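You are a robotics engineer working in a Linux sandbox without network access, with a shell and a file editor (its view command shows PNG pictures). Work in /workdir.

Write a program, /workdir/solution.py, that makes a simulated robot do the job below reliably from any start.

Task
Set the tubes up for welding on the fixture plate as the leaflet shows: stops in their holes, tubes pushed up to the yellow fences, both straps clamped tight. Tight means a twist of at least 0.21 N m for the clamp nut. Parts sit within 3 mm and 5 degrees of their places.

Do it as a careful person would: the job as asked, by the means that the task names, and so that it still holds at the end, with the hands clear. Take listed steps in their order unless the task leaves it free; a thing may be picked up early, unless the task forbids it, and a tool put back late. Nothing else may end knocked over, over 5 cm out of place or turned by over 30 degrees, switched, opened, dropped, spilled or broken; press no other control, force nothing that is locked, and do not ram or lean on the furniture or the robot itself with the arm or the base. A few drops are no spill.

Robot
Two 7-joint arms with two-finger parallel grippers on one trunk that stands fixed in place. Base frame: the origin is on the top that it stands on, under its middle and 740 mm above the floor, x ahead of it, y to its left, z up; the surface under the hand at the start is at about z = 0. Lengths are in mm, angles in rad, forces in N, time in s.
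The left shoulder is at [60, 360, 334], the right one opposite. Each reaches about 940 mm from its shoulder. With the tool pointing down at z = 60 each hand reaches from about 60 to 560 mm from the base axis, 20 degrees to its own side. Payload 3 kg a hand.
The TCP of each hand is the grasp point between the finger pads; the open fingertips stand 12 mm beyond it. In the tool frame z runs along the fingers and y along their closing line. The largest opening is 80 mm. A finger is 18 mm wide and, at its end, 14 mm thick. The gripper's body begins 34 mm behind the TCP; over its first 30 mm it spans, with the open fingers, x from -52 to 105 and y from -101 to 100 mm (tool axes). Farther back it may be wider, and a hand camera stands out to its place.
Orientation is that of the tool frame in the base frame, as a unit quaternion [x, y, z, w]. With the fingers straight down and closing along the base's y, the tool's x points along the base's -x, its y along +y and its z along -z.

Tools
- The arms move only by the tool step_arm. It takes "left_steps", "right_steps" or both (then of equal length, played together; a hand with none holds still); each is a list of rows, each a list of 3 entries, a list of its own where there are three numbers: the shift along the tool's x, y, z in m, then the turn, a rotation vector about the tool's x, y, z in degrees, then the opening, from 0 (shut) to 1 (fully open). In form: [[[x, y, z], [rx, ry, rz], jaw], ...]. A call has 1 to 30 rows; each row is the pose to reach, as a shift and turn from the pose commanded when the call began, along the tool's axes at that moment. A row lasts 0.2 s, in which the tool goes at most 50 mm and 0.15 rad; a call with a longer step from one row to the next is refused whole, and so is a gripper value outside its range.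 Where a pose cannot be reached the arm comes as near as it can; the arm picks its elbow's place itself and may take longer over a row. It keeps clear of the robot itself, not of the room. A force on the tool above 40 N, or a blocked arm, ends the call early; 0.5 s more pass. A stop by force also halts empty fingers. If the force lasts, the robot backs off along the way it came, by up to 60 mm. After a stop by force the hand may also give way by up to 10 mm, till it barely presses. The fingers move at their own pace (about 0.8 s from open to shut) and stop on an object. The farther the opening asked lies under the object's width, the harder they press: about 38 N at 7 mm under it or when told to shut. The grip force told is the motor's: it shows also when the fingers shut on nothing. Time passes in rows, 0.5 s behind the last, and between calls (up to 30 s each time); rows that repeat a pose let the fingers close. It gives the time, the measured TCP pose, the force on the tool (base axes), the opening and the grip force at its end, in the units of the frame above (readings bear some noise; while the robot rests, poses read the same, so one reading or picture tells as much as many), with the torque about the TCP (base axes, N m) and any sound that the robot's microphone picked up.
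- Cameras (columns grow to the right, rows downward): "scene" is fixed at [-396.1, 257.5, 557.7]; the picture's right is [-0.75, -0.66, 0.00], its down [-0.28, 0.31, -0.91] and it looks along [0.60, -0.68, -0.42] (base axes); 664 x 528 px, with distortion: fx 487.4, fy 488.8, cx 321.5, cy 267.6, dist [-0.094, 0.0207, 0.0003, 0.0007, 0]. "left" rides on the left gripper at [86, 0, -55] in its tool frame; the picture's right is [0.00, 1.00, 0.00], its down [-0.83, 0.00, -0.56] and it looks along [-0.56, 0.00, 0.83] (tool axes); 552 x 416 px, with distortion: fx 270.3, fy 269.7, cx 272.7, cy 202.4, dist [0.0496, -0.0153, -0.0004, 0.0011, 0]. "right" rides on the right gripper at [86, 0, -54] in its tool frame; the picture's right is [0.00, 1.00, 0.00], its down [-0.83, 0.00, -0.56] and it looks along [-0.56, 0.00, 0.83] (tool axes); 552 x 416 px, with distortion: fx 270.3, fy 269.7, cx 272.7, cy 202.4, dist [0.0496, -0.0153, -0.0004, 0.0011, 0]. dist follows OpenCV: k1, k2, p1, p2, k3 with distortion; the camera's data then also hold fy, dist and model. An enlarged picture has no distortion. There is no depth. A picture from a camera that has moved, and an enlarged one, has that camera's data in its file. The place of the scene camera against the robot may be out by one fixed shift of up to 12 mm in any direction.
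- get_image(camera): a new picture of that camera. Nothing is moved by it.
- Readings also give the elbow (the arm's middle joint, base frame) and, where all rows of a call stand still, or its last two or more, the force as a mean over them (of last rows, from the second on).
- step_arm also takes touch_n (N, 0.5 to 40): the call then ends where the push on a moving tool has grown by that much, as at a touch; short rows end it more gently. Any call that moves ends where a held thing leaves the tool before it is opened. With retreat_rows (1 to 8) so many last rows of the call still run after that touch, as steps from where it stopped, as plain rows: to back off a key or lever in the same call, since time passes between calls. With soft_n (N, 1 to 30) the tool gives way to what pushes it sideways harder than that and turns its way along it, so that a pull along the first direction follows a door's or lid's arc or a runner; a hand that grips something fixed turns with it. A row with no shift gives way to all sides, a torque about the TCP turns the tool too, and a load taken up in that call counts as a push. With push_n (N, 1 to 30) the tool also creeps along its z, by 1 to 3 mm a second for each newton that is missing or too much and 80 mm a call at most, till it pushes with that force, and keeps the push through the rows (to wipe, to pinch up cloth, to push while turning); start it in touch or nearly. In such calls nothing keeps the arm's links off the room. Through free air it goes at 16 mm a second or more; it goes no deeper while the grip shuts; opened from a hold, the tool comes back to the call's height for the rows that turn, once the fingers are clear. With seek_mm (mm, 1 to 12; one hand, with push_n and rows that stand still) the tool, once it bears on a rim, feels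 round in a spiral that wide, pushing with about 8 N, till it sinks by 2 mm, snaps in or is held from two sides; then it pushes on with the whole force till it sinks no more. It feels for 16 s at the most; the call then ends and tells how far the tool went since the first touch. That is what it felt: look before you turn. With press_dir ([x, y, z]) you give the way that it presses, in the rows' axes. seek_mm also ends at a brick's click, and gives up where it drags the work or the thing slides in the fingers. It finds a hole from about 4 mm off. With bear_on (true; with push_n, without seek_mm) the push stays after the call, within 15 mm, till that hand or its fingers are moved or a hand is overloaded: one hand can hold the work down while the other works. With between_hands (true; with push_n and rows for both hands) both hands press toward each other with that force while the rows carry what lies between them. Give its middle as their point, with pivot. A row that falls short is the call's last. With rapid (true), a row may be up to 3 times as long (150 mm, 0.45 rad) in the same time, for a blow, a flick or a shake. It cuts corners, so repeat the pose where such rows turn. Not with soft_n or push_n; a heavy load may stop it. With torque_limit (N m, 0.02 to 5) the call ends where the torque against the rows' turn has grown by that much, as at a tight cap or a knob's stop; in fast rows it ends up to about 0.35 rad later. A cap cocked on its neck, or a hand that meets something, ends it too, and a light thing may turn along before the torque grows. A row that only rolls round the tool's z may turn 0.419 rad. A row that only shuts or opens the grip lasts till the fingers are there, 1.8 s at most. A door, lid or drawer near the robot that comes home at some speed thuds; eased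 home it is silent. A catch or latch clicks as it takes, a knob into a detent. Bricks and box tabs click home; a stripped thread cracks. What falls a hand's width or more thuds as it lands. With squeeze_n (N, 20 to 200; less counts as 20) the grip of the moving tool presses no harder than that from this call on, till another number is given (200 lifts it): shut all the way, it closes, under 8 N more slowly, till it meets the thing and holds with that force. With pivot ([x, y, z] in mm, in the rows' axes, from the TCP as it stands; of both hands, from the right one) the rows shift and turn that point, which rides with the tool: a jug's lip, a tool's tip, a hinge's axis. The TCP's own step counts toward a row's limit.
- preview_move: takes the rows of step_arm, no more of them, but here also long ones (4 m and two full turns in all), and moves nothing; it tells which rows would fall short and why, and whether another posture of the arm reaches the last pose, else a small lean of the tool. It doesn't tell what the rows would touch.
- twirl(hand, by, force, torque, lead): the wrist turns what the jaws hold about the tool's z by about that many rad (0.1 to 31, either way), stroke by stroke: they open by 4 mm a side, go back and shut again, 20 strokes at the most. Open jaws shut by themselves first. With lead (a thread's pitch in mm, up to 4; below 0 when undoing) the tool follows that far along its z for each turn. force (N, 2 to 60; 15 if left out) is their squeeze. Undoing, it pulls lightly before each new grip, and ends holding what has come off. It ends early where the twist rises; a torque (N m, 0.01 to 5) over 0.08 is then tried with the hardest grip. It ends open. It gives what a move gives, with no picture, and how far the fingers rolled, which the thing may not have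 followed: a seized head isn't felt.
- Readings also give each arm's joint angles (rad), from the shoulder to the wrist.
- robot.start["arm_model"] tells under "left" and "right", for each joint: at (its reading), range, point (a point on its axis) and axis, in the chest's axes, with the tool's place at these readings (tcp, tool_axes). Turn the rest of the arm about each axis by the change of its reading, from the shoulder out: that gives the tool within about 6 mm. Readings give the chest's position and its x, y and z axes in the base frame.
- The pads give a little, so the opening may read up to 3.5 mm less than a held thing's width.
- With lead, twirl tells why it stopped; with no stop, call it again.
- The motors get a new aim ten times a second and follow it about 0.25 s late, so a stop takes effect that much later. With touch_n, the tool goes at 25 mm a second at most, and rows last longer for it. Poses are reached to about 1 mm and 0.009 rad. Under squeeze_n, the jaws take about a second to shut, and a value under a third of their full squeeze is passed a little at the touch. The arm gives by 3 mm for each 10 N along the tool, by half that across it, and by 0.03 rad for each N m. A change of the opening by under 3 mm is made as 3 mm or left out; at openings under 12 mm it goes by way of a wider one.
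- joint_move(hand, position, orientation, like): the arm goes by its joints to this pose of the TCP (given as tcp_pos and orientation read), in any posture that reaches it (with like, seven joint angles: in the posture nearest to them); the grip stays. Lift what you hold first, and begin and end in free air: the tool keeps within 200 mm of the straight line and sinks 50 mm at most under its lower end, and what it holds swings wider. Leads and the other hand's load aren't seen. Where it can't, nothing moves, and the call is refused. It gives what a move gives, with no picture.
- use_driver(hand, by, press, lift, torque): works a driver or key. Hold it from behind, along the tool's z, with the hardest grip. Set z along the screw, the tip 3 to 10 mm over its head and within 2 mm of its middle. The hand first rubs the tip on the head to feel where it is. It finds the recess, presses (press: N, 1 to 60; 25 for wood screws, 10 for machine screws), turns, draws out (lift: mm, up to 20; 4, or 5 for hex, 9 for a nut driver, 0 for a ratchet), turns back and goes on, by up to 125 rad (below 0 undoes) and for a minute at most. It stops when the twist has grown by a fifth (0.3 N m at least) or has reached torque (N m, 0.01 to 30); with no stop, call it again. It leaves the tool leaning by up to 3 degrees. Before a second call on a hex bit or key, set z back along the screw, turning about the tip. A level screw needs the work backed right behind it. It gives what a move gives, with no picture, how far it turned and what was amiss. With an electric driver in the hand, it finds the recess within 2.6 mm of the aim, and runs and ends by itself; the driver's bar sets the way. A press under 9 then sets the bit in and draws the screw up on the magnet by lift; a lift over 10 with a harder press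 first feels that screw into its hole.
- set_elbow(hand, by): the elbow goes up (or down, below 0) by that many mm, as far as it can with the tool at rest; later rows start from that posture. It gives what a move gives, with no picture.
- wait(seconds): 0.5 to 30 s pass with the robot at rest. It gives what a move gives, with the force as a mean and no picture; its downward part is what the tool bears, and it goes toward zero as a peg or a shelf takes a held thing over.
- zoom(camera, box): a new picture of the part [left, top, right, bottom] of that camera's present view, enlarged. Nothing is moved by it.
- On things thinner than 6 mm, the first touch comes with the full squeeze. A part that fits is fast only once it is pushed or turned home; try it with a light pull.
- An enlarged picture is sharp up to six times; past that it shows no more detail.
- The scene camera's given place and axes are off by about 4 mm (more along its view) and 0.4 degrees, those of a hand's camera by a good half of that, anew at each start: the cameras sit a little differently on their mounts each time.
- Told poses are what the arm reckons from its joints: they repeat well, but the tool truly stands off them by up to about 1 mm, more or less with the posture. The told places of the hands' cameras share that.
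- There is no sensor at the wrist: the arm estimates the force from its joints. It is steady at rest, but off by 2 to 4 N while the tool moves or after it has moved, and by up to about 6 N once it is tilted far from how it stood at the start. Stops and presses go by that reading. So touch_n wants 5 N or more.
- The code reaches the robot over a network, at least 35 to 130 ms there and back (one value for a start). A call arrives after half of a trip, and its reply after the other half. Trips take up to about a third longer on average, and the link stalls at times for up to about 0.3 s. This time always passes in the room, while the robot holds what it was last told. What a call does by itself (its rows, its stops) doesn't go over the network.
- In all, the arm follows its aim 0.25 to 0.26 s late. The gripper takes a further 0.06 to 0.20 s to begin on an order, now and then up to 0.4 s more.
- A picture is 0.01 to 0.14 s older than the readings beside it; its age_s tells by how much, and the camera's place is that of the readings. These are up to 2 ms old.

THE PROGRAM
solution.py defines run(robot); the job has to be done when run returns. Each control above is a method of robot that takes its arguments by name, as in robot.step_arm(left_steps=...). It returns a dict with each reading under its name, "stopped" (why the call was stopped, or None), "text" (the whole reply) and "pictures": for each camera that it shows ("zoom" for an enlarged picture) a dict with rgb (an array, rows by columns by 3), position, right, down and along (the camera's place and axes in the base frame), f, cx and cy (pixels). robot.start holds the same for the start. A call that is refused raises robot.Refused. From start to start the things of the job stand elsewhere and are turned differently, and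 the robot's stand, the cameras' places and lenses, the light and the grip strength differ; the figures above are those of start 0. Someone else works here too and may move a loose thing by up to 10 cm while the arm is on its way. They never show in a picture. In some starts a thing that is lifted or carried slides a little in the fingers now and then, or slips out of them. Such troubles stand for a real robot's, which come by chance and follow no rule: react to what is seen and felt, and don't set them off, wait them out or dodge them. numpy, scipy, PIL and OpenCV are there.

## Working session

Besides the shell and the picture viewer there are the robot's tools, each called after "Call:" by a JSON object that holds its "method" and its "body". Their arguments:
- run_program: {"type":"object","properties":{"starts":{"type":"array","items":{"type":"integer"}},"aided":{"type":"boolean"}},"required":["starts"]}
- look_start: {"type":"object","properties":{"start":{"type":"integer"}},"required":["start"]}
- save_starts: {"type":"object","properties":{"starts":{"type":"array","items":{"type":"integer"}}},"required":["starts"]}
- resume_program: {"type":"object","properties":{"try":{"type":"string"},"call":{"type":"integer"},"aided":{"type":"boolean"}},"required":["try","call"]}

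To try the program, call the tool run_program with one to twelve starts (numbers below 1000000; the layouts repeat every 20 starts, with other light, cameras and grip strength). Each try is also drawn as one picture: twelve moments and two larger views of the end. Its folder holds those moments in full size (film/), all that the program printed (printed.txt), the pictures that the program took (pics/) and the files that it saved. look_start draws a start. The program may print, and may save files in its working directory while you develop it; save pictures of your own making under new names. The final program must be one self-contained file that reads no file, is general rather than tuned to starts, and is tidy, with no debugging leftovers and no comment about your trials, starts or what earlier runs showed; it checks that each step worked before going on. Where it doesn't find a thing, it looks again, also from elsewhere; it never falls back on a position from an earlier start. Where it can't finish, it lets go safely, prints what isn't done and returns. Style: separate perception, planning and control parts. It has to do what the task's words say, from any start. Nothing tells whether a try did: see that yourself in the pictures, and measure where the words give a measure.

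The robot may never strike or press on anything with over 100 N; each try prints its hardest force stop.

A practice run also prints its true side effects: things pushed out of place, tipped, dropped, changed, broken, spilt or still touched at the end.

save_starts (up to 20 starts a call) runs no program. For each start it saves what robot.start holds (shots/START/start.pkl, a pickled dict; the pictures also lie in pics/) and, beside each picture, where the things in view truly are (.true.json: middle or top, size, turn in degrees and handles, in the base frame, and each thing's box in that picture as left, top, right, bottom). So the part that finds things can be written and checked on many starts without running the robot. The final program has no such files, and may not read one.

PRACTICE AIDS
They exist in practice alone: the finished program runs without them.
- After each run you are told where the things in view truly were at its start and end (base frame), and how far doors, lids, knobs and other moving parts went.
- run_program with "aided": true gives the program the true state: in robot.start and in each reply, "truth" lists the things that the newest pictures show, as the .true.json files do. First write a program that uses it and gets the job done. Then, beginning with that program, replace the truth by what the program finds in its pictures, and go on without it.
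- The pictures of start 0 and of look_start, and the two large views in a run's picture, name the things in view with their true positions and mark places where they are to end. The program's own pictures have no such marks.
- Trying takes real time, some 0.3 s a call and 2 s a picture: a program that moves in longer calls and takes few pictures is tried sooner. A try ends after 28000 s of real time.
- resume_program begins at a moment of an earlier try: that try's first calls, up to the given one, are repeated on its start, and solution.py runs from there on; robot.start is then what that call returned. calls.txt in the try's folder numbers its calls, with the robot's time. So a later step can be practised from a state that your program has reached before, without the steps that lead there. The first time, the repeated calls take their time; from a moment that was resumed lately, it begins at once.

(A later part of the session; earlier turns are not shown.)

```bash
cd /workdir && cat src/35_survey.py
```

```text
# ======================================================================================
# Perception: the plate, the bench and the parts on it
# ======================================================================================

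HOLE_RADIUS = 8.0
BLOCK_HOLES = np.array([(x, y, 0.0) for x in (-25, 25) for y in (-50, 0, 50)])
CELL = 2.0
MAP_X, MAP_Y = np.arange(-100, 900, CELL), np.arange(-1200, 400, CELL)
TALLEST = 280.0          # that a thing on the bench is taken to be
WORK_WIDTH = 500.0       # of the job's share of the bench, left of the plate
WALL_GAP = 4.0           # behind the bench's edge
ON_A_LEVEL = (20, 20, 1e-3, 1e-4, 1e-4, 0.3)


def dark_spots(view):
    """Where the picture has holes, at the level of the plate."""
    grey = view.rgb.mean(2)
    dark = (grey < 0.6 * cv2.medianBlur(grey.astype(np.uint8), 31)) & (view.open > 0)
    _, _, stats, centres = cv2.connectedComponentsWithStats(dark.astype(np.uint8))
    places = on_level(view.camera, view.rays(centres), PLATE_HEIGHT)
    width, height, area = (stats[:, 2:] * view.pixel_size(places)[:, None] ** np.array([1, 1, 2])).T
    return places[(area > 80) & (area < 480) & (np.maximum(width, height) < 30)]


def match_holes(spots, pattern, least):
    """The pose at which most holes of a pattern lie on spots, or None."""
    best, most = None, least - 1
    apart = np.linalg.norm(spots[:, None] - spots[None], axis=-1)
    for i, j in zip(*np.nonzero(np.abs(apart - HOLE_PITCH) < 4)):
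        turn = rot_z(np.arctan2(*(spots[j] - spots[i])[1::-1]))
        turned = pattern @ turn.T
        holes = spots[i] - turned[:, None] + turned[None]
        gaps = np.linalg.norm(holes[:, :, None] - spots, axis=-1)
        counts = (gaps.min(2) < 8).sum(1)
        if counts.max() > most:
            most, gaps = counts.max(), gaps[counts.argmax()]
            near = gaps.min(1) < 8
            best = rigid_fit(pattern[near], spots[gaps.argmin(1)[near]])
    return best


def rigid_fit(model, measured):
    """The level pose that brings model points closest to measured ones."""
    a, b = model - model.mean(0), measured - measured.mean(0)
    turn = rot_z(np.arctan2(np.cross(a, b)[:, 2].sum(), (a * b)[:, :2].sum()))
    return Pose(measured.mean(0) - turn @ model.mean(0), turn)


def find_plate(views):
    for view in views:
        plate = match_holes(dark_spots(view), HOLES, 19)
        if plate is not None:
            return plate
    return None


def find_block(views, plate):
    for view in views:
        spots = dark_spots(view)
        middle = match_holes(spots[fixture_solids(plate)[0].distance(spots) > 15], BLOCK_HOLES, 6)
        if middle is not None:
            return block_solid(Pose(middle.p * (1, 1, 0), middle.R))
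    return None


def measure_holes(view, plate, solids, reach, least=22):
    """The holes that show at least so many of 24 points of their rim.

    Returns their places on the plate and in the room.
    """
    known, measured = [], []
    for hole in HOLES:
        frame = plate @ Pose(hole)
        visible = view.sees(frame(circle(24) * (HOLE_RADIUS + 2) + UP), solids)
        if visible.sum() < least:
            continue
        for search in (reach, reach / 2, 1.0):
            edges = bore_edges(frame, view.eye, HOLE_RADIUS, 24)
            gaps, found = find_edges(view, edges, None, search)
            found &= visible
            rows = np.c_[edges.across[:, :2], (edges.across * unit(edges.points - frame.p)).sum(1)]
            answer = np.linalg.lstsq(rows[found], gaps[found], rcond=None)[0]
            frame = frame.shifted((*answer[:2], 0))
        scatter = (rows @ answer - gaps)[found] / view.pixel_size(frame.p)
        if found.sum() >= least and abs(answer[2]) < 1.0 and scatter.std() < 0.45:
            known.append(hole)
            measured.append(frame.p)
    return np.reshape(known, (-1, 3)), np.reshape(measured, (-1, 3))


def calibrate(views, plate):
    """Fits the camera's mount and the plate's pose to the holes seen from several sides."""

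    def placed(x):
        return plate.shifted(x[6:9]) @ Pose(R=rot_z(x[9]))

    def errors(x):
        out = [x[:3] / 2.5, x[3:6] / 0.005, x[8:9] / 0.5]
        for view, known, rays in sights:
            gaps = on_level(view.told.nudged(x[:6]), rays, placed(x).p[2]) - placed(x)(known)
            gaps = gaps[:, :2] / (0.15 + view.eye[2] / 1500)
            out += [gaps.mean(0), (gaps - gaps.mean(0)).ravel()]
        return np.concatenate(out)

    x = np.zeros(10)
    for reach in (5.0, 5.0, 3.0):
        sights = []
        for view in views:
            known, measured = measure_holes(view, placed(x), fixture_solids(placed(x)), reach)
            if len(known) >= 4:
                sights.append((view, known, view.rays(view.project(measured))))
        if len(sights) < 3:
            raise Trouble("the plate's holes are not seen clearly")
        x = least_squares(errors, x, x_scale=[1, 1, 1, .005, .005, .005, 1, 1, 1, .005]).x
        for view in views:
            view.camera = view.told.nudged(x[:6])
    return x[:6], placed(x)


def map_points(z):
    return np.stack(np.broadcast_arrays(MAP_X[:, None], MAP_Y[None], float(z)), -1)


def disc(diameter):
    return cv2.getStructuringElement(cv2.MORPH_ELLIPSE, (int(diameter) | 1,) * 2)


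def bare_wood(view):
    """Where the picture shows wood, without the specks that the leaflet's prints give."""
    return cv2.morphologyEx(view.colours["wood"], cv2.MORPH_OPEN, disc(7)) * view.open


def wood_map(views):
    """Where any view shows the bench top, and where any view reaches."""
    points = map_points(0)
    return np.max([view.sample(points, bare_wood(view), view.open) for view in views], 0) > 0.5


def off_the_plate(view, plate):
    """Where the picture has steel that is brighter than the plate."""
    grey = view.rgb.mean(2)
    level, free = view.sample(plate(HOLES + (0, 25, 0))[None], grey, view.open)
    level = np.percentile(level[free > 0.99], 40) if (free > 0.99).any() else 255.0
    return view.colours["steel"] * ramp(grey / (level + 1), 1.2, 1.5)


def colour_map(views, masks, layers, z):
    """How far the views agree that the level z has a colour; one half where none tells."""
    points, total, weight = map_points(z), 0.5e-4, 1e-4
    for view, mask, layer in zip(views, masks, layers):
        value, free = view.sample(points, layer, mask)
        share = free * (0.1 + unit(view.eye - points)[..., 2] ** 4)
        total, weight = total + share * value, weight + share
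    return (total / weight).astype(np.float32)


def footprint(solids, z, margin):
    """The map of where the solids come within the margin at the level z."""
    points, covered = map_points(z), np.zeros((len(MAP_X), len(MAP_Y)), bool)
    for solid in solids:
        low, high = solid.bounds()
        near = np.ix_((MAP_X > low[0] - margin) & (MAP_X < high[0] + margin),
                      (MAP_Y > low[1] - margin) & (MAP_Y < high[1] + margin))
        covered[near] |= solid.distance(points[near]) < margin
    return covered


def blobs(mask, thinnest):
    """The patches of a map that are at least that thick, each as its points."""
    count, labels = cv2.connectedComponents(
        cv2.morphologyEx(mask.astype(np.uint8), cv2.MORPH_OPEN, disc(thinnest / CELL)))
    points = map_points(0)
    return [points[labels == k] for k in range(1, count)]


def find_bench(views):
    """The limits in x and y of the bench top that has been seen."""
    top = np.vstack([b for b in blobs(wood_map(views)[0], 14) if len(b) > 2500])
    limits = np.array([np.sort(top[:, k])[[60, -60]] for k in (0, 1)])
    for axis, side, outward in ((0, 1, 1), (1, 0, -1)):
        line = np.zeros((200, 3))
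        line[:, axis], line[:, 1 - axis] = limits[axis, side], np.linspace(*limits[1 - axis], 200)
        limits[axis, side] += outward * wood_edge(views, line, outward * np.eye(3)[axis])
    return limits


def wood_edge(views, line, outward):
    """How far outward of a line the wood ends; nothing where no view shows its end."""
    steps, ends = np.arange(-12, 12, 0.5) + 0.25, []
    for view in views:
        wood, free = view.sample(line[:, None] + steps[:, None] * outward,
                                 view.colours["wood"], view.open)
        clean = (free.min(1) > 0.99) & (wood[:, :8].min(1) > 0.9) & (wood[:, -8:].max(1) < 0.1)
        clean &= unit(view.eye - line)[:, 2] > 0.8
        ends += list(wood[clean].sum(1) / 2 - 12)
    return np.median(ends) if len(ends) > 10 else -WALL_GAP


def wall_solids(bench):
    back, right = bench[0][1] + WALL_GAP, bench[1][0] - WALL_GAP
    return [block((-2000, 2000), (right - 500, right), (0, 2000)),
            block((back, back + 500), (-2000, 2000), (0, 2000))]


def on_bench(bench, margin):
    (near, back), (right, left) = bench
    return np.outer((MAP_X > near + margin) & (MAP_X < back - margin),
                    (MAP_Y > right + margin) & (MAP_Y < left - margin))


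def find_leaflets(views, bench, known):
    """Leaflets hide wide patches of the bench, with a straight front edge of bright paper."""
    wood, reached = wood_map(views)
    hidden = reached & ~wood & on_bench(bench, 6) & ~footprint(known, 5, 8)
    solids = []
    for patch in blobs(hidden, 70):
        ys = np.unique(patch[:, 1])
        front = np.array([patch[patch[:, 1] == y, 0].min() for y in ys]) - CELL / 2
        straight = np.abs(front - np.median(front)) < 25
        for tolerance in (8, 3, 3):
            if straight.sum() >= 25:
                line = np.polyfit(ys[straight], front[straight], 1)
                straight = np.abs(np.polyval(line, ys) - front) < tolerance
        if straight.sum() >= 25:
            foot = Pose((line[1], 0, 0), rot_z(-np.arctan(line[0])))
            local = foot.inverse()(patch)
            across = local[local[:, 0] < 50, 1]
            foot, width = foot @ Pose((0, (across.min() + across.max()) / 2, 0)), np.ptp(across) + 4
            if looks_like_paper(views, foot, width):
                solids += leaflet_solids(foot, width)
    return solids


def looks_like_paper(views, foot, width):
    sheet = foot @ Pose(R=rot_y(LEAFLET_LEAN))
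    points = sheet(box_surface((0, 0), (-width / 2, width / 2), (5, 100), 8))[None]
    bright = []
    for view in views:
        rgb, neutral, free = view.sample(points, view.rgb, view.colours["steel"], view.open)
        level = np.median(view.rgb[view.colours["wood"] > 0.9])
        bright += list(((rgb.mean(-1) > level) & (neutral > 0.5))[free > 0.99])
    return len(bright) > 0 and np.mean(bright) > 0.3


def find_clutter(views, bench, known):
    """Boxes round whatever else stands on the bench, as high as its outlines allow."""
    solids, woods = [], [bare_wood(view) for view in views]

    def filled(points):
        strange, wood = np.moveaxis([view.sample(points, layer, wood) for view, layer, wood
                                     in zip(views, unexplained, woods)], 1, 0) > 0.5
        return (strange.sum(0) >= 2) & ~wood.any(0)

    for z in (10, 40, 115):
        unexplained = [(1 - v.colours["wood"]) * v.clear_of(known + solids) for v in views]
        free = on_bench(bench, 6) & ~footprint(known, 3, 10)
        for patch in blobs(filled(map_points(z)) & free, 16):
            centre, size, degrees = cv2.minAreaRect(patch[:, :2].astype(np.float32))
            top = z + 4
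            while top < TALLEST and filled(patch[None, ::3][:, :30000] + top * UP).mean() > 0.8:
                top += 4
            solids.append(Solid(Pose((*centre, top / 2), rot_z(np.radians(degrees))),
                                (size[0] / 2 + 5, size[1] / 2 + 5, top / 2)))
    return solids


def rounded(values, radius):
    kernel = disc(2 * radius / CELL).astype(np.float32)
    return cv2.filter2D(values, -1, kernel / kernel.sum())


def likeness(values, kind):
    """For each cell, how well a part of the kind would explain the map there, and its yaw."""
    length, width = kind.size[:2]
    if kind.is_round:
        inside, around = rounded(values, width / 2 - 2), rounded(values, width / 2 + 10)
        return 1.2 * inside - 0.5 * around, np.zeros(values.shape)
    best, yaws = np.zeros(values.shape, np.float32), np.zeros(values.shape)
    reach = int(length / 2 + 16) // int(CELL)
    grid = CELL * np.stack(np.mgrid[-reach:reach + 1, -reach:reach + 1], -1)
    for yaw in np.arange(0, np.pi, 12 / length):
        along, across = np.moveaxis(np.abs(grid @ rot_z(yaw)[:2, :2]) - kind.half[:2], -1, 0)
        zones = [(along < -2) & (across < -2), (along < 0) & (abs(across - 6) < 3),
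                 (across < -2) & (abs(along - 7) < 4)]
        kernel = sum(weight * zone / zone.sum() for weight, zone in zip((1, -0.5, -0.5), zones))
        score = cv2.filter2D(values, -1, kernel.astype(np.float32))
        yaws[score > best], best = yaw, np.maximum(score, best)
    return best, yaws


def guesses(values, kind, floor, least):
    """Poses at which the map suggests a part, the likeliest first."""
    score, yaws = likeness(values, kind)
    peaks = np.argwhere((score > least) & (score >= cv2.dilate(score, disc(9))))
    return [Pose((MAP_X[i], MAP_Y[j], floor + resting_height(kind)), rot_z(yaws[i, j]))
            for i, j in sorted(peaks, key=lambda cell: -score[tuple(cell)])[:40]]


def overlap(a, b):
    """Whether two parts would take up the same room."""
    def reaches_into(part, other):
        length, width, _ = half = part.kind.half
        core = part.pose(np.outer(np.linspace(-1, 1, 25), (length - width, 0, 0)))
        return any(solid.distance(core).min() < 0.5 * half.min() for solid in other.solids)
    return reaches_into(a, b) or reaches_into(b, a)


def best_views(part, views, solids):
    """The three views that show most of a part, from as high above as may be."""
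    points = part.balls[::7, :3] + (part.kind.half[2] + 15) * UP
    return sorted(views, key=lambda view: -unit(view.eye - part.pose.p)[2]
                  - 2 * view.sees(points, solids).mean())[:3]


def fit_aslant(part, views, solids, rises):
    """Fits a part that may sit higher than it should; a bar is tried with either end raised."""
    kind = part.kind
    freedom = (20, 20, 4, 1e-4, 1e-4 if kind.is_round else 0.08, 0.3)
    poses = [part.pose @ Pose((0, 0, abs(rise) / 2), rot_y(np.arcsin(rise / kind.size[0])))
             for rise in rises if not (rise and kind.is_round)]
    return [fit_lengthwise(Part(kind, pose, part.seat), views, solids, freedom, 6.0, part.pose.R)
            for pose in poses]


def is_propped(part, solids):
    """Whether the higher half of a part rests on one of the solids."""
    higher = unit(part.pose.R[:, 0] * part.pose.R[2, 0] + 1e-9)
    points = part.balls[(part.balls[:, :3] - part.pose.p) @ higher > -5, :3]
    return abs(min(solid.distance(points).min() for solid in solids)) < 6


def other_rests(part):
    """The ways in which a part may lie on a level after it has been dropped."""
    if part.kind is STOP:
        axes = [np.eye(3), rot_y(np.pi)] + [lying_axes(k * np.pi / 4) for k in range(8)]
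    else:
        rolls = (0, np.pi / 2) if part.kind is STRAP else ()
        axes = [rot_z(part.pose.yaw) @ turn_about(0, roll) for roll in rolls]
    return map(part.turned, axes)


def strayed(tube):
    """Places that a long tube on the plate may have been pushed to, the nearest first."""
    ways = sorted(itertools.product((0, 9, -9, 18, -18, 28, -28), (0, 11, -11, 22, -22)),
                  key=lambda way: np.abs(way).sum())
    return [replace(tube, pose=tube.pose @ Pose((0, across, 0), rot_z(swing / tube.kind.half[0])))
            for across, swing in ways[1:]]


def settle(part, views, solids, reach=6.0):
    """Fits a part as it is taken to lie; one that fits poorly is tried in other ways."""
    near = best_views(part, views, solids)
    fits = [fit_lengthwise(part, near, solids, ON_A_LEVEL, reach)]
    for other in strayed(part) if part.seat and part.kind is LONG_TUBE else ():
        if fits[-1].match > 0.78:
            break
        fit = fit_lengthwise(other, near, solids, ON_A_LEVEL, reach)
        fits += [fit] if fit.seen > 0.4 else []
    if part.seat is None and fits[0].match < 0.85:
        fits += [fit_part(other, near, solids, ON_A_LEVEL, 8.0) for other in other_rests(fits[0].part)]
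        if len(near) > 1 and not part.kind.is_round and part.is_upright:
            level = part.turned(rot_z(part.pose.yaw))
            fits += [replace(fit, match=fit.match - 0.1)
                     for fit in fit_aslant(level, near, solids, (12, -12, 25, -25, 45, -45))
                     if is_propped(fit.part, solids)]
    return max(fits, key=lambda fit: fit.match + 0.08 * fit.part.pose.R[2, 2])


def unseated(part, views, scene):
    """The fit of a part that close views show to be raised out of its seat, or None."""
    fits = fit_aslant(part, views, scene.solids(part), (0, 12, -12, 25, -25))
    fit = max(fits, key=lambda fit: fit.match + 0.1 * (fit is fits[0]))
    rise = (scene.plate @ part.seat).inverse()(fit.part.ends)[:, 2].max()
    aside = np.hypot(*scene.off_seat(fit.part, part.seat)[:2])
    is_out = rise > 7 or (part.kind is STOP and max(rise, aside) > 2.5)
    return fit if is_out and fit.match > 0.65 and fit.seen > 0.5 else None


def suggested_parts(views, scene, fixed, found, kinds, heights, least):
    """Parts that the colours suggest at some heights above the bench, beside those found."""
    plate_top = footprint(fixture_solids(scene.plate)[:1], 10, 0.1)
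    for height in heights:
        floor, on_plate = scene.floor + height, height > 0
        masks = [view.clear_of(fixed, floor) for view in views]
        for kind in kinds:
            layers = [off_the_plate(view, scene.plate) if on_plate and kind.colour == "steel"
                      else view.colours[kind.colour] for view in views]
            values = colour_map(views, masks, layers, floor + (20 if kind is STOP else kind.size[2] - 1))
            values *= on_bench(scene.bench, -2) & (MAP_Y < scene.plate.p[1] + WORK_WIDTH)
            if not on_plate or kind.is_round:
                values *= plate_top == on_plate
            values *= ~footprint(fixed + [s for p in found for s in p.solids], floor + 8, 1)
            for pose in guesses(values, kind, floor, least):
                if not on_plate or scene.is_on_plate(Part(kind, pose)):
                    yield Part(kind, pose)


def find_parts(views, scene):
    """The loose parts that the views show, at their last known places or elsewhere.

    Where some are missing, fainter hints are followed too, also on top of the set-up.
    """
    found, matches, seated = [], [], [part for part in scene.parts if part.seat is not None]
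    fixed = scene.furniture + ROBOT_BASES + [s for part in seated for s in part.solids]

    def missing():
        return [kind for kind in KINDS if sum(p.kind is kind for p in found + seated) < kind.count]

    def consider(part):
        is_known = part in scene.parts
        if not any(overlap(part, other) for other in found + seated if other.kind is part.kind):
            fit = settle(part, views, fixed + [s for other in found for s in other.solids])
            if (fit.match > (0.45 if is_known and part.kind.is_round else 0.65)
                    and fit.seen > (0.15 if is_known else 0.4)
                    and not any(overlap(fit.part, other) for other in found + seated)):
                found.append(fit.part)
                matches.append(fit.match)

    levels = (0, PLATE_HEIGHT, PLATE_HEIGHT + LONG_TUBE.size[2])
    for part in itertools.chain(scene.loose(),
                                suggested_parts(views, scene, fixed, found, KINDS, levels[:2], 0.6)):
        consider(part)
    for kind in missing():
        for part in suggested_parts(views, scene, fixed, found, [kind], levels, 0.38):
            if kind in missing():
                consider(part)
    ranked = seated + [found[k] for k in np.argsort(matches)[::-1]]
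    return [part for kind in KINDS for part in [p for p in ranked if p.kind is kind][:kind.count]
            if part.seat is None]


def plate_shift(view, scene):
    """By how much the plate's holes lie off their known places, as this posture has it."""
    known, measured = measure_holes(view, scene.plate, scene.solids(), 2.5, 15)
    return np.median(measured - scene.plate(known), 0) if len(known) else np.zeros(3)


def fit_held(part, views):
    """Fits a part between the jaws, where it may have sunk, and a bar may have sagged.

    One picture tells its distance poorly, so unless it has clearly slid, the part is taken
    to sit as it was gripped.
    """
    closing = views[0].tool.R[:, 1]
    across = unit(np.cross(closing, UP))
    axes = np.c_[across, closing, np.cross(across, closing)]
    firm = fit_lengthwise(part, views, [], (0.6, 0.5, 1.2, 0.008, 0.01, 0.008), 6.0, axes)
    freedom = (0.6, 0.5, 4, 0.008, 0.01 if part.kind.is_round else 0.1, 0.008)
    slid = max((fit_part(Part(part.kind, part.pose.shifted(-drop * UP)), views, [], freedom, 6.0, axes)
                for drop in (0, 8)), key=lambda fit: fit.match)
    return slid if slid.match > firm.match + 0.3 else firm


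def find_bare_bench(views, scene):
    """Points on a grid round which the bench top, or a loose part that lay on it, was seen."""
    lain_on = footprint([s for part in scene.loose() for s in part.solids], 8, 10)
    top = (wood_map(views)[0] | lain_on) & (MAP_Y < scene.plate.p[1] + WORK_WIDTH - 150)
    top = cv2.erode(top.astype(np.uint8), disc(60 / CELL)) > 0
    return map_points(0)[::12, ::12][top[::12, ::12]]
```

```bash
cd /workdir && cat src/50_handling.py
```

```text
# ======================================================================================
# Planning: grips, and the hand's ways to them
# ======================================================================================

PAD_MIDDLE = 3.0         # beyond the TCP
LEAST_ROOM = 1.2
EASY_ROOM = 6.0
DRAG_OPENING = 40.0
LAG = 5.0                # by which a dragged or swept part may stay behind
STEEPEST = np.cos(np.radians(67))
RIGHTING = ((-36, -5), (-33, -7), (-40, -5), (56, 5), (53, 7), (61, 5))    # slant, offset of the pads
PLAYS = (16.0, 10.0, 6.0)                        # by which the jaws may be wider than a part
EXITS = ((55, 0), (32, 30), (40, 0), (9, 48))    # first up, then back along the fingers


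@dataclass
class Grip:
    tool: Pose               # in the part's frame
    cost: float


@dataclass
class Station:
    """A working pose of the tool, and the straight way to it from a hovering pose."""
    way: list
    opening: float
    postures: np.ndarray     # at the hovering pose
    costs: np.ndarray        # of each posture
    label: object = None

    @property
    def cost(self):
        return self.costs.min()

    @property
    def tool(self):
        return self.way[-1]

    def moved(self, motion):
        return [motion @ pose for pose in self.way]


@dataclass
class Transfer:
    part: Part
    grip: Grip
    pick: Station
    place: Station

    @property
    def cost(self):
        return self.grip.cost + self.pick.cost + self.place.cost


@dataclass
class Stroke:
    """A part is pushed or dragged; the way is hover, start, end and the way back up."""
    part: Part
    station: Station
    target: Pose
    is_drag: bool = False

    @property
    def cost(self):
        return self.station.cost


@dataclass
class Raking:
    """A round part is swept out with the end of a tube, which is picked up for that."""
    rake: Transfer
    stroke: Stroke

    @property
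    def part(self):
        return self.stroke.part


def cheapest(plans):
    return min(filter(None, plans), key=lambda plan: plan.cost, default=None)


def pad_pose(point, yaw, pitch):
    """The tool pose that has the middle of the pads at the point."""
    return Pose(point, tool_axes(yaw, pitch)) @ Pose((0, 0, -PAD_MIDDLE))


def lowest_tip(pitch):
    """How far the fingertips reach below the middle of the pads."""
    return 9 * (np.cos(pitch) + abs(np.sin(pitch)))


RAKE_SLANT = np.radians(30)
RAKE_GRIP = Grip(pad_pose((18, 0, lowest_tip(RAKE_SLANT) - 4.5), 0, RAKE_SLANT), 0.0)
RAKE_TIP = LONG_TUBE.half * (-1, 0, -1)


@lru_cache(None)
def grips_of(kind, roughly=False):
    """The ways to hold a part, the best first; more will do if it is only to be set aside."""
    grips, top = [], kind.half[2]
    if kind is STOP:
        for degrees, (rise, cost) in itertools.product((0, 15, -15, 28, -25, -32, 40, 48),
                                                       ((3, 0), (7, 0.8), (10, 2))):
            grips.append(Grip(pad_pose((0, 0, rise), 0, np.radians(degrees)), cost + abs(degrees) / 25))
        for (degrees, aside), rise in itertools.product(RIGHTING, (7, 10)):
            grips.append(Grip(pad_pose((aside, 0, rise), 0, np.radians(degrees)), rise / 3))
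        for degrees, (rise, along) in itertools.product(
                (90, -90, 70, -70, 110, -110, 135), ((3, 0), (3, -4), (7, 0)) if roughly else [(3, 0)]):
            grips.append(Grip(pad_pose((np.sign(degrees) * rise, 0, along), 0, np.radians(degrees)),
                              1 + abs(abs(degrees) - 90) / 25 + (rise - along) / 3))
        end_on = Pose((0, 0, -PIN_LENGTH / 2), turn_about(0, np.pi / 2))
        for yaw, aside, degrees in itertools.product((0, np.pi), (0, 4, -4), (0, 30)) if roughly else ():
            grips.append(Grip(end_on @ pad_pose((aside, 0, 3), yaw, np.radians(degrees)),
                              4 + abs(aside) / 4 + degrees / 25))
    elif kind is NUT:
        for gap, pitch in itertools.product((2, 4), np.radians((0, 18, -18, 35, 50) if roughly else [0])):
            grips.append(Grip(pad_pose((0, 0, lowest_tip(pitch) + gap - top), 0, pitch),
                              gap / 2 - 1 + 3 * abs(pitch)))
    else:
        depths = ((10, 0),) if kind is STRAP else ((17, 0), (12, 0.8), (8, 2))
        offsets = (0, 12, 24, 36) if kind is not LONG_TUBE else (0, 12, 24, 40)
        for (depth, cost), offset, degrees in itertools.product(
                depths, sorted({*offsets, *(-s for s in offsets)}), (0, 15, -15, 30)):
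            pitch = np.radians(degrees)
            point = (offset, 0, top - depth + lowest_tip(pitch))
            end_unseen = kind is SHORT_TUBE and offset + kind.half[0] > CAMERA_PLACE[0] - 6
            grips.append(Grip(pad_pose(point, 0, pitch),
                              cost + (offset / 20) ** 2 + abs(degrees) / 12 + end_unseen))
    part = Part(kind, Pose()).solids
    palm = as_balls(PALM_POINTS)
    return sorted((g for g in grips if clearance(carried(palm, g.tool.p[None], g.tool.R[None]),
                                                 part)[0] > 5), key=lambda g: g.cost)


def is_steep(tool):
    return -tool.R[2, 2] > STEEPEST and abs(tool.R[2, 1]) < 0.2


def between(poses, spacing):
    """Poses along the straight lines through the given ones."""
    out = [poses[0]]
    for a, b in zip(poses, poses[1:]):
        twist = a.twist_to(b)
        count = int(np.linalg.norm(twist[:3]) / spacing) + 1
        out += [a.nudged(twist * (k + 1) / count) for k in range(count)]
    return out


def load_clearance(tools, load, solids):
    return clearance(carried(load, np.array([t.p for t in tools]),
                             np.array([t.R for t in tools])), solids)


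def ways_to(tool, opening, solids, load, rise=0.0):
    """Free ways from a hovering pose to the tool pose; what is held comes down the last bit."""
    for up, back in EXITS:
        above = tool.shifted(max(up, rise) * UP)
        way = [above @ Pose((0, 0, -back)), above, tool] if back else [above, tool]
        path = between(way, 7)
        room = hand_clearance(path, opening, solids)
        if room[0] < 10 or room.min() < LEAST_ROOM:
            continue
        if hand_clearance(path, opening, ROBOT_SOLIDS).min() < 0:
            continue
        if len(load):
            room = load_clearance(between(way[:-1], 7), load, solids + ROBOT_SOLIDS[1:])
            if room[0] < 4 or room.min() < 2:
                continue
        yield way


def pushed(bar, line, spot):
    """Where a bar ends that is pushed up to a line, squarely or at one spot near an end."""
    near, far = sorted(line.inverse()(bar.ends), key=lambda end: abs(end[0] - (spot or 0)))
    along = (near[0] + far[0]) / 2
    pivot = far + 0.2 * (near - far)
    slope = 0.0 if spot is None else pivot[1] / (pivot[0] - spot)
    return line @ Pose((along, slope * (along - (spot or 0)), 0), rot_z(slope))


def posture_costs(joints, room):
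    return 0.6 * awkwardness(joints) + 2.0 * (1 - np.minimum(room, 30) / 30) ** 2


class Planner:
    """Finds grips and ways for the jobs of the hand among the things of a scene."""

    def __init__(self, scene, failed=()):
        self.scene = scene
        self.failed = list(failed)   # tool poses that did not work out

    def doubt(self, tool):
        return sum(4.0 for other in self.failed if np.linalg.norm(other.p - tool.p) < 12
                   and np.trace(other.R.T @ tool.R) > 2.9)

    def station(self, options, width, solids, load=NO_LOAD, rise=0.0, worst=np.inf):
        """The best of the options (tool pose, cost, label) for jaws round a part that wide."""
        options = [o for o in options if is_steep(o[0])]
        if options:
            outside = hand_clearance([o[0] for o in options], width + PLAYS[-1], ROBOT_SOLIDS)
            options = [o for o, room in zip(options, outside) if room >= 0]
        ranked = []
        for narrowness, play in enumerate(PLAYS):
            if not options:
                break
            tools = [o[0] for o in options]
            room = hand_clearance(tools, width + play, solids)
            beside = hand_clearance([t.shifted(4.5 * UP) for t in tools], width + play, solids)
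            for (tool, cost, label), a, b in zip(options, room, beside):
                if a >= LEAST_ROOM:
                    cost += 0.4 * narrowness + 0.6 * max(EASY_ROOM - b, 0) + self.doubt(tool)
                    ranked.append((cost, tool, width + play, label))
            options = [o for o, b in zip(options, beside) if b < EASY_ROOM]
        best, tried = None, set()
        for cost, tool, opening, label in sorted(ranked, key=lambda r: r[0]):
            if cost >= (min(best.cost - 0.3, worst) if best else worst):
                break
            if id(tool) in tried or not len(postures_along([tool], solids)[0]):
                tried.add(id(tool))
                continue
            for detour, way in enumerate(ways_to(tool, opening, solids, load, rise)):
                tried.add(id(tool))
                joints, room = postures_along(between(way, 30), solids + ROBOT_SOLIDS)
                if len(joints):
                    costs = cost + 0.2 * detour + posture_costs(joints, room)
                    if best is None or costs.min() < best.cost:
                        best = Station(way, opening, joints, costs, label)
                    break
        return best if best and best.cost < worst else None

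    def picking(self, part, grip, worst=np.inf, askew=False):
        """Jaws that come askew to a lying stop turn it as they shut."""
        load = Part(part.kind, grip.inverse()).balls
        options = [(Pose(part.pose.p, rot_z(angle) @ part.pose.R) @ turn @ grip, 5 * abs(angle), None)
                   for angle in ((0.2, -0.2, 0.4, -0.4) if askew else [0]) for turn in part.kind.turns]
        return self.station(options, span(part.kind, grip) + 8 * askew, self.scene.solids(part),
                            load, 0.0, worst)

    def placing(self, part, grip, targets, worst=np.inf):
        """Targets are pairs of a pose for the part and its cost; the label is the pose taken."""
        load = Part(part.kind, grip.inverse()).balls
        options = [(target @ turn @ grip, cost, target @ turn)
                   for target, cost in targets for turn in part.kind.turns]
        return self.station(options, span(part.kind, grip), self.scene.solids(part), load, 30.0, worst)

    def transfer(self, parts, targets, roughly=False, askew=False):
        """The best way to bring one of the parts to one of the targets in a single grip."""
        best = None
        for grip in grips_of(parts[0].kind, roughly):
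            worst = best.cost - 0.3 - grip.cost if best else np.inf
            if worst <= 0:
                break
            picks = [(part, self.picking(part, grip.tool, worst, askew)) for part in parts]
            picks = [(part, pick) for part, pick in picks if pick]
            if picks:
                part, pick = min(picks, key=lambda pair: pair[1].cost)
                place = self.placing(part, grip.tool, targets, worst - pick.cost)
                if place:
                    best = Transfer(part, grip, pick, place)
        return best

    def turning(self, nut):
        """The station at a nut from which the hand can roll the farthest."""
        solids, best = self.scene.solids(nut), None
        for turn in NUT.turns[::2]:
            station = self.station([(nut.pose @ turn @ grips_of(NUT)[0].tool, 0.0, None)], NUT.width, solids)
            if station:
                joints = inverse_kinematics(station.tool)
                joints = joints[joint_distance(joints, station.postures[station.costs.argmin()]).argmin()]
                back, on = roll_range(joints, station.opening, self.scene.furniture)
                station.costs = station.costs + 6 / np.clip(on - back, 0.1, 3.3)
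                best = station if best is None or station.cost < best.cost else best
        return best

    def viewing(self, point, distance, yaws, pitches, solids):
        """The best station from which the camera looks at a point; early options are preferred."""
        best = None
        for (i, yaw), (j, pitch) in itertools.product(enumerate(yaws), enumerate(pitches)):
            cost = 0.7 * i + 0.5 * j
            if best and cost >= best.cost:
                continue
            axes = tool_axes(np.radians(yaw), np.radians(pitch))
            look = axes @ CAMERA_ALONG
            tool = Pose(point - distance * look - axes @ CAMERA_PLACE, axes)
            if hand_clearance([tool], FULL_OPENING, solids + ROBOT_SOLIDS)[0] < 25:
                continue
            joints, room = postures_along([tool], solids + ROBOT_SOLIDS)
            costs = cost + posture_costs(joints, room)
            if len(joints) and (best is None or costs.min() < best.cost):
                best = Station([tool], FULL_OPENING, joints, costs)
        return best

    def stroking(self, part, target, options, opening, load=NO_LOAD):
        """The best of the options (tool pose at the start, cost) to move a part in a line."""
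        motion = target.p - part.pose.p
        others = self.scene.solids(part)
        best = None
        for start, cost in sorted(options, key=lambda option: option[1]):
            if best and cost > best.cost - 0.3:
                break
            end = start.shifted(motion)
            if (hand_clearance([start, end], opening, others).min() < 2
                    or hand_clearance([start, end], opening, ROBOT_SOLIDS).min() < 0
                    or hand_clearance([start.shifted(2 * UP)], opening, part.solids)[0] < 1.5):
                continue
            for up, back in EXITS[:2]:
                lifted = [pose.shifted(up * UP) @ Pose((0, 0, -back)) for pose in (start, end)]
                way = [lifted[0], start.shifted(up * UP), start, end, end.shifted(up * UP), lifted[1]]
                path = between(way, 7)
                room = hand_clearance(path, opening, others).min()
                if len(load):
                    room = min(room, load_clearance(path, load, others + ROBOT_BASES).min())
                if room < 2 or hand_clearance(path, opening, ROBOT_SOLIDS).min() < 0:
                    continue
                joints, free = postures_along(between(way, 30), others + ROBOT_SOLIDS)
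                costs = (cost + 0.6 * max(EASY_ROOM - room, 0) + self.doubt(start)
                         + posture_costs(joints, free))
                if len(joints) and (best is None or costs.min() < best.cost):
                    best = Station(way, opening, joints, costs)
                break
        return best and Stroke(part, best, target)

    def shoving(self, part, axis, travel, spots=None, opening=0.0):
        """The fingers push a bar along its axis 0 or 1, at the earliest of the spots on its face."""
        half, sign = part.kind.half, np.sign(travel)
        if spots is None:
            spots = half[0] * np.array([0, .18, -.18, .36, -.36, .55, -.55]) if axis else (0, 3, -3)
        way, across = sign * part.pose.R[:, axis], part.pose.R[:, 1 - axis]
        heading, options = np.arctan2(way[1], way[0]), []
        tips = finger_points(opening)
        for quarter, degrees, height in itertools.product(
                range(0, 4, 2 if opening else 1), (0, 15, -15, 30, -30, 45, 55), (7, 14)):
            axes = tool_axes(heading + quarter * np.pi / 2, np.radians(degrees))
            points = tips @ axes.T
            lowest = points[:, 2].min()
            front = (points[points[:, 2] < lowest + 2 * half[2] - height] @ way).max()
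            for (rank, spot), gap in itertools.product(enumerate(spots), (9, 4)):
                p = (part.pose.p + spot * across - (half[axis] + front + gap) * way
                     + (height - half[2] - lowest) * UP)
                cost = 0.3 * rank + abs(degrees) / 20 + (height > 7) * 0.4 + (gap < 9) * 1.0
                options.append((Pose(p, axes), cost, gap))
        best = cheapest(self.stroking(part, part.pose.shifted((abs(travel) + gap) * way),
                                      [o[:2] for o in options if o[2] == gap], opening) for gap in (9, 4))
        return best and replace(best, target=part.pose.shifted(abs(travel) * way))

    def backing(self, tube):
        """A push that brings the near tube toward its stops, but not against either of them.

        Spread fingers push in its middle; where one end is well ahead, shut ones push the other.
        """
        gaps, plate = self.scene.gaps_at_stops(tube), self.scene.plate
        slope = (gaps[0] - gaps[1]) / (STOP_SEATS[0].p[1] - STOP_SEATS[1].p[1])
        pushes = [(0, 66), (20, 66), (-20, 66), (0, 36)] if gaps.min() > 0.2 * np.ptp(gaps) + 0.2 else []
        pushes += [(np.copysign(spot, slope), 0) for spot in (118, 125)]
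        planner = Planner(self.scene.without([tube]), self.failed)
        for spot, opening in pushes:
            gap = gaps.mean() + slope * spot + abs(slope) * (opening / 2 + FINGER_THICKNESS)
            travel = gap - (0.0 if opening else 0.1 * max(gaps.min(), 0))
            square = Part(LONG_TUBE, plate @ BACKED_UP.shifted((gap, 0, 0)))
            stroke = travel > 0.2 and planner.shoving(square, 1, travel, [spot], opening)
            if stroke:
                return Stroke(tube, stroke.station, pushed(tube, stroke.target, None if opening else spot))
        return None

    def is_easy_to_pick(self, part):
        solids = self.scene.solids(part)
        grips = [(grip, [t for t in (part.pose @ turn @ grip.tool for turn in part.kind.turns)
                         if is_steep(t) and t.R[2, 2] < -0.8]) for grip in grips_of(part.kind)]
        for grip, tools in [pair for pair in grips if pair[1]][:8]:
            beside = hand_clearance([t.shifted(4.5 * UP) for t in tools], part.kind.width + PLAYS[1], solids)
            if beside.max() >= EASY_ROOM and self.picking(part, grip.tool, 4.0):
                return True
        return False

    def escapes(self, part, lengths, ways):
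        """Straight, free moves that end where the part is easy to pick, as ways and lengths."""
        others = self.scene.solids(part)[1:] + ROBOT_BASES
        least = np.minimum(clearances(part.balls[None], others)[0] - 0.5, 8.0)
        planner = Planner(self.scene.without([part]))
        for length, way in itertools.product(lengths, ways):
            swept = part.balls + np.linspace(0, length, 8)[1:, None, None] * np.r_[way, 0]
            ends = [Part(part.kind, part.pose.shifted(way * far)) for far in (length - LAG, length)]
            if ((clearances(swept, others) >= least).all() and ends[1].pose.p[0] > 30
                    and self.scene.is_on_plate(part) == self.scene.is_on_plate(ends[1])
                    and all(map(planner.is_easy_to_pick, ends))):
                yield way, length

    def drawing(self, part, shift):
        """The fingertips press on a bar's top and draw it along."""
        options = [(part.pose @ turn @ pad_pose((x, y, part.kind.half[2] + lowest_tip(pitch)),
                                                np.pi / 2, pitch), abs(pitch) * 3 + x / 15 + abs(y) / 2)
                   for turn in part.kind.turns for x, y in ((0, 0), (15, 0), (0, 5), (0, -5))
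                   for pitch in np.radians((0, 15, -15, 30, -30, -38, 42))]
        stroke = self.stroking(part, part.pose.shifted(shift), options, DRAG_OPENING)
        return stroke and replace(stroke, is_drag=True)

    def dragging(self, part):
        """Draws a bar to where it can be gripped."""
        angles = np.radians((90, -90, 60, -60, 120, -120, 30, -30, 150, -150, 0, 180))
        return first(self.drawing(part, way * length)
                     for way, length in self.escapes(part, (15, 25, 37, 50, 65, 80, 100, 120, 150),
                                                     rot_z(part.pose.yaw + angles)[..., 0]))

    def sweeping(self, part):
        """A stroke with the low end of a held tube, for a round part that the hand cannot get at."""
        grip = RAKE_GRIP.tool
        load, tip = Part(LONG_TUBE, grip.inverse()).balls, grip.inverse()(RAKE_TIP)
        ways = [way for way in circle(24) if way[0] > -0.1 or part.pose.p[0] > 300]
        for way, length in self.escapes(part, (45, 70, 95, 120, 150), ways):
            options = []
            for side, overlap, skew, degrees, gap in itertools.product(
                    (1, -1), range(-8, 21, 4), (0, 12, -12), (0, 5, -5, -10), (8, 4)):
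                face = rot_z(np.radians(skew)) @ way
                axes = tool_axes(np.arctan2(face[1], face[0]) - side * np.pi / 2, np.radians(degrees))
                behind = ((part.pose.p - part.balls[:, :3]) @ face).max() + part.kind.half[0]
                point = (part.pose.p - (behind + gap + LONG_TUBE.half[1]) * face
                         + overlap * side * np.cross(UP, face))
                tool = Pose((*point[:2], part.bottom + 4) - axes @ tip, axes)
                if load_clearance([tool], load, self.scene.solids() + ROBOT_BASES)[0] > 2:
                    options.append((tool, abs(overlap - 8) / 3 + abs(skew) / 12 + abs(degrees) / 10 + (gap < 8)))
            stroke = self.stroking(part, part.pose.shifted(way * (length + 8)), options, LONG_TUBE.width, load)
            if stroke:
                return stroke
        return None

    def raking(self, part):
        """The sweep with a long tube, which is then put back where it lay."""
        for tube in self.scene.loose(LONG_TUBE):
            pick = self.picking(tube, RAKE_GRIP.tool)
            if pick:
                put_back = replace(pick, label=pick.tool @ RAKE_GRIP.tool.inverse())
                stroke = self.sweeping(part)
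                return stroke and Raking(Transfer(tube, RAKE_GRIP, pick, put_back), stroke)
        return None

    def toppling(self, strap):
        """A rising push that lays a strap flat which stands on its edge."""
        length, width, thickness = STRAP.size
        axes = rot_z(strap.pose.yaw)
        standing = Part(replace(STRAP, size=(length, thickness, width)), Pose(strap.pose.p, axes))
        planner, options = Planner(self.scene.without([strap]), self.failed), []
        for side in (1, -1):
            fallen = strap.turned(axes).pose.shifted(side * (width + thickness) / 2 * axes[:, 1])
            room = clearance(Part(STRAP, fallen).balls[None], planner.scene.solids()[1:])[0]
            stroke = planner.shoving(standing, 1, side * 15)
            if stroke:
                stroke.station.way[3] = stroke.station.way[3].shifted(18 * UP)
                options.append((stroke.station.cost - min(room, 20) / 5, Stroke(strap, stroke.station, fallen)))
        return min(options, key=lambda option: option[0])[1] if options else None

    def free_places(self, part, count=6):
        """Poses on the bare bench at which a part can be set down, with their costs."""
        kind, solids = part.kind, self.scene.solids(part)[1:] + ROBOT_SOLIDS
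        turns = [rot_z(0), ACROSS] if not kind.is_round else [np.eye(3)]
        lift = (self.scene.floor + resting_height(kind)) * UP
        poses = [Pose(p + lift, turn) for p in self.scene.bare for turn in turns]
        balls = np.array([Part(kind, pose).balls for pose in poses])
        room = np.minimum(clearance(balls, solids), balls[..., 0].min(1))
        headroom = clearance(np.array([[(*pose.p[:2], 160, 90)] for pose in poses]), solids)
        middle = self.scene.plate((-50, -110, 0))
        costs = (np.array([np.linalg.norm(pose.p - middle) for pose in poses]) / 200
                 + (FAR - room) / 15 + (FAR - headroom) / 40)
        chosen = []
        for k in np.argsort(costs):
            if len(chosen) < count and room[k] > 25 and headroom[k] > 20 and all(
                    np.linalg.norm(poses[k].p - poses[j].p) > 45 for j in chosen):
                chosen.append(k)
        return [(poses[k], costs[k] - costs[chosen[0]]) for k in chosen]

    def lying_places(self, part):
        """Free places for a stop on its side, turned so that it can be stood up from there."""
        planner = Planner(self.scene.without([part]))
        lowered = (STOP.half[0] - resting_height(STOP)) * UP
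        grips = [pad_pose((aside, 0, 7), 0, np.radians(degrees)) for degrees, aside in RIGHTING[::3]]
        places = [(Pose(pose.p + lowered, lying_axes(heading)), cost)
                  for pose, cost in self.free_places(part, 4) for heading in np.arange(8) * np.pi / 4]
        return [(pose, cost) for pose, cost in places
                if any(planner.picking(Part(STOP, pose), grip, 5.0) for grip in grips)]

    def resting_places(self, part):
        """Lists of free places for a part; a stop is rather stood up than laid down."""
        yield self.free_places(part)
        if part.kind is STOP:
            yield self.lying_places(part)

    def freeing(self, part, depth=2):
        """The next errand that helps a part out into the open."""
        if part.kind is STRAP and not part.is_upright:
            return self.toppling(part)
        is_lying = part.kind is STOP and abs(part.pose.R[2, 2]) < 0.5
        transfer = first(self.transfer([part], places, True, askew) for askew in sorted({False, is_lying})
                         for places in self.resting_places(part))
        if transfer or not depth:
            return transfer
        near = sorted((other for other in self.scene.movable() if other is not part),
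                      key=lambda other: other.solids[0].distance(part.balls[:, :3]).min()
                      + 20 * (other.seat is not None))
        removals = [removed for count in range(4) for removed in itertools.combinations(near[:3], count)]
        removals.append(near[:5])
        for with_rake, removed in itertools.product(sorted({False, part.kind.is_round}), removals):
            trial = Planner(self.scene.without(removed), self.failed)
            if with_rake:
                errand = trial.raking(part)
            else:
                errand = (removed and trial.is_easy_to_pick(part)
                          or not part.kind.is_round and trial.dragging(part))
            if errand and removed:
                errand = first(self.freeing(other, depth - 1) for other in removed)
            if errand:
                return errand
        return None
```

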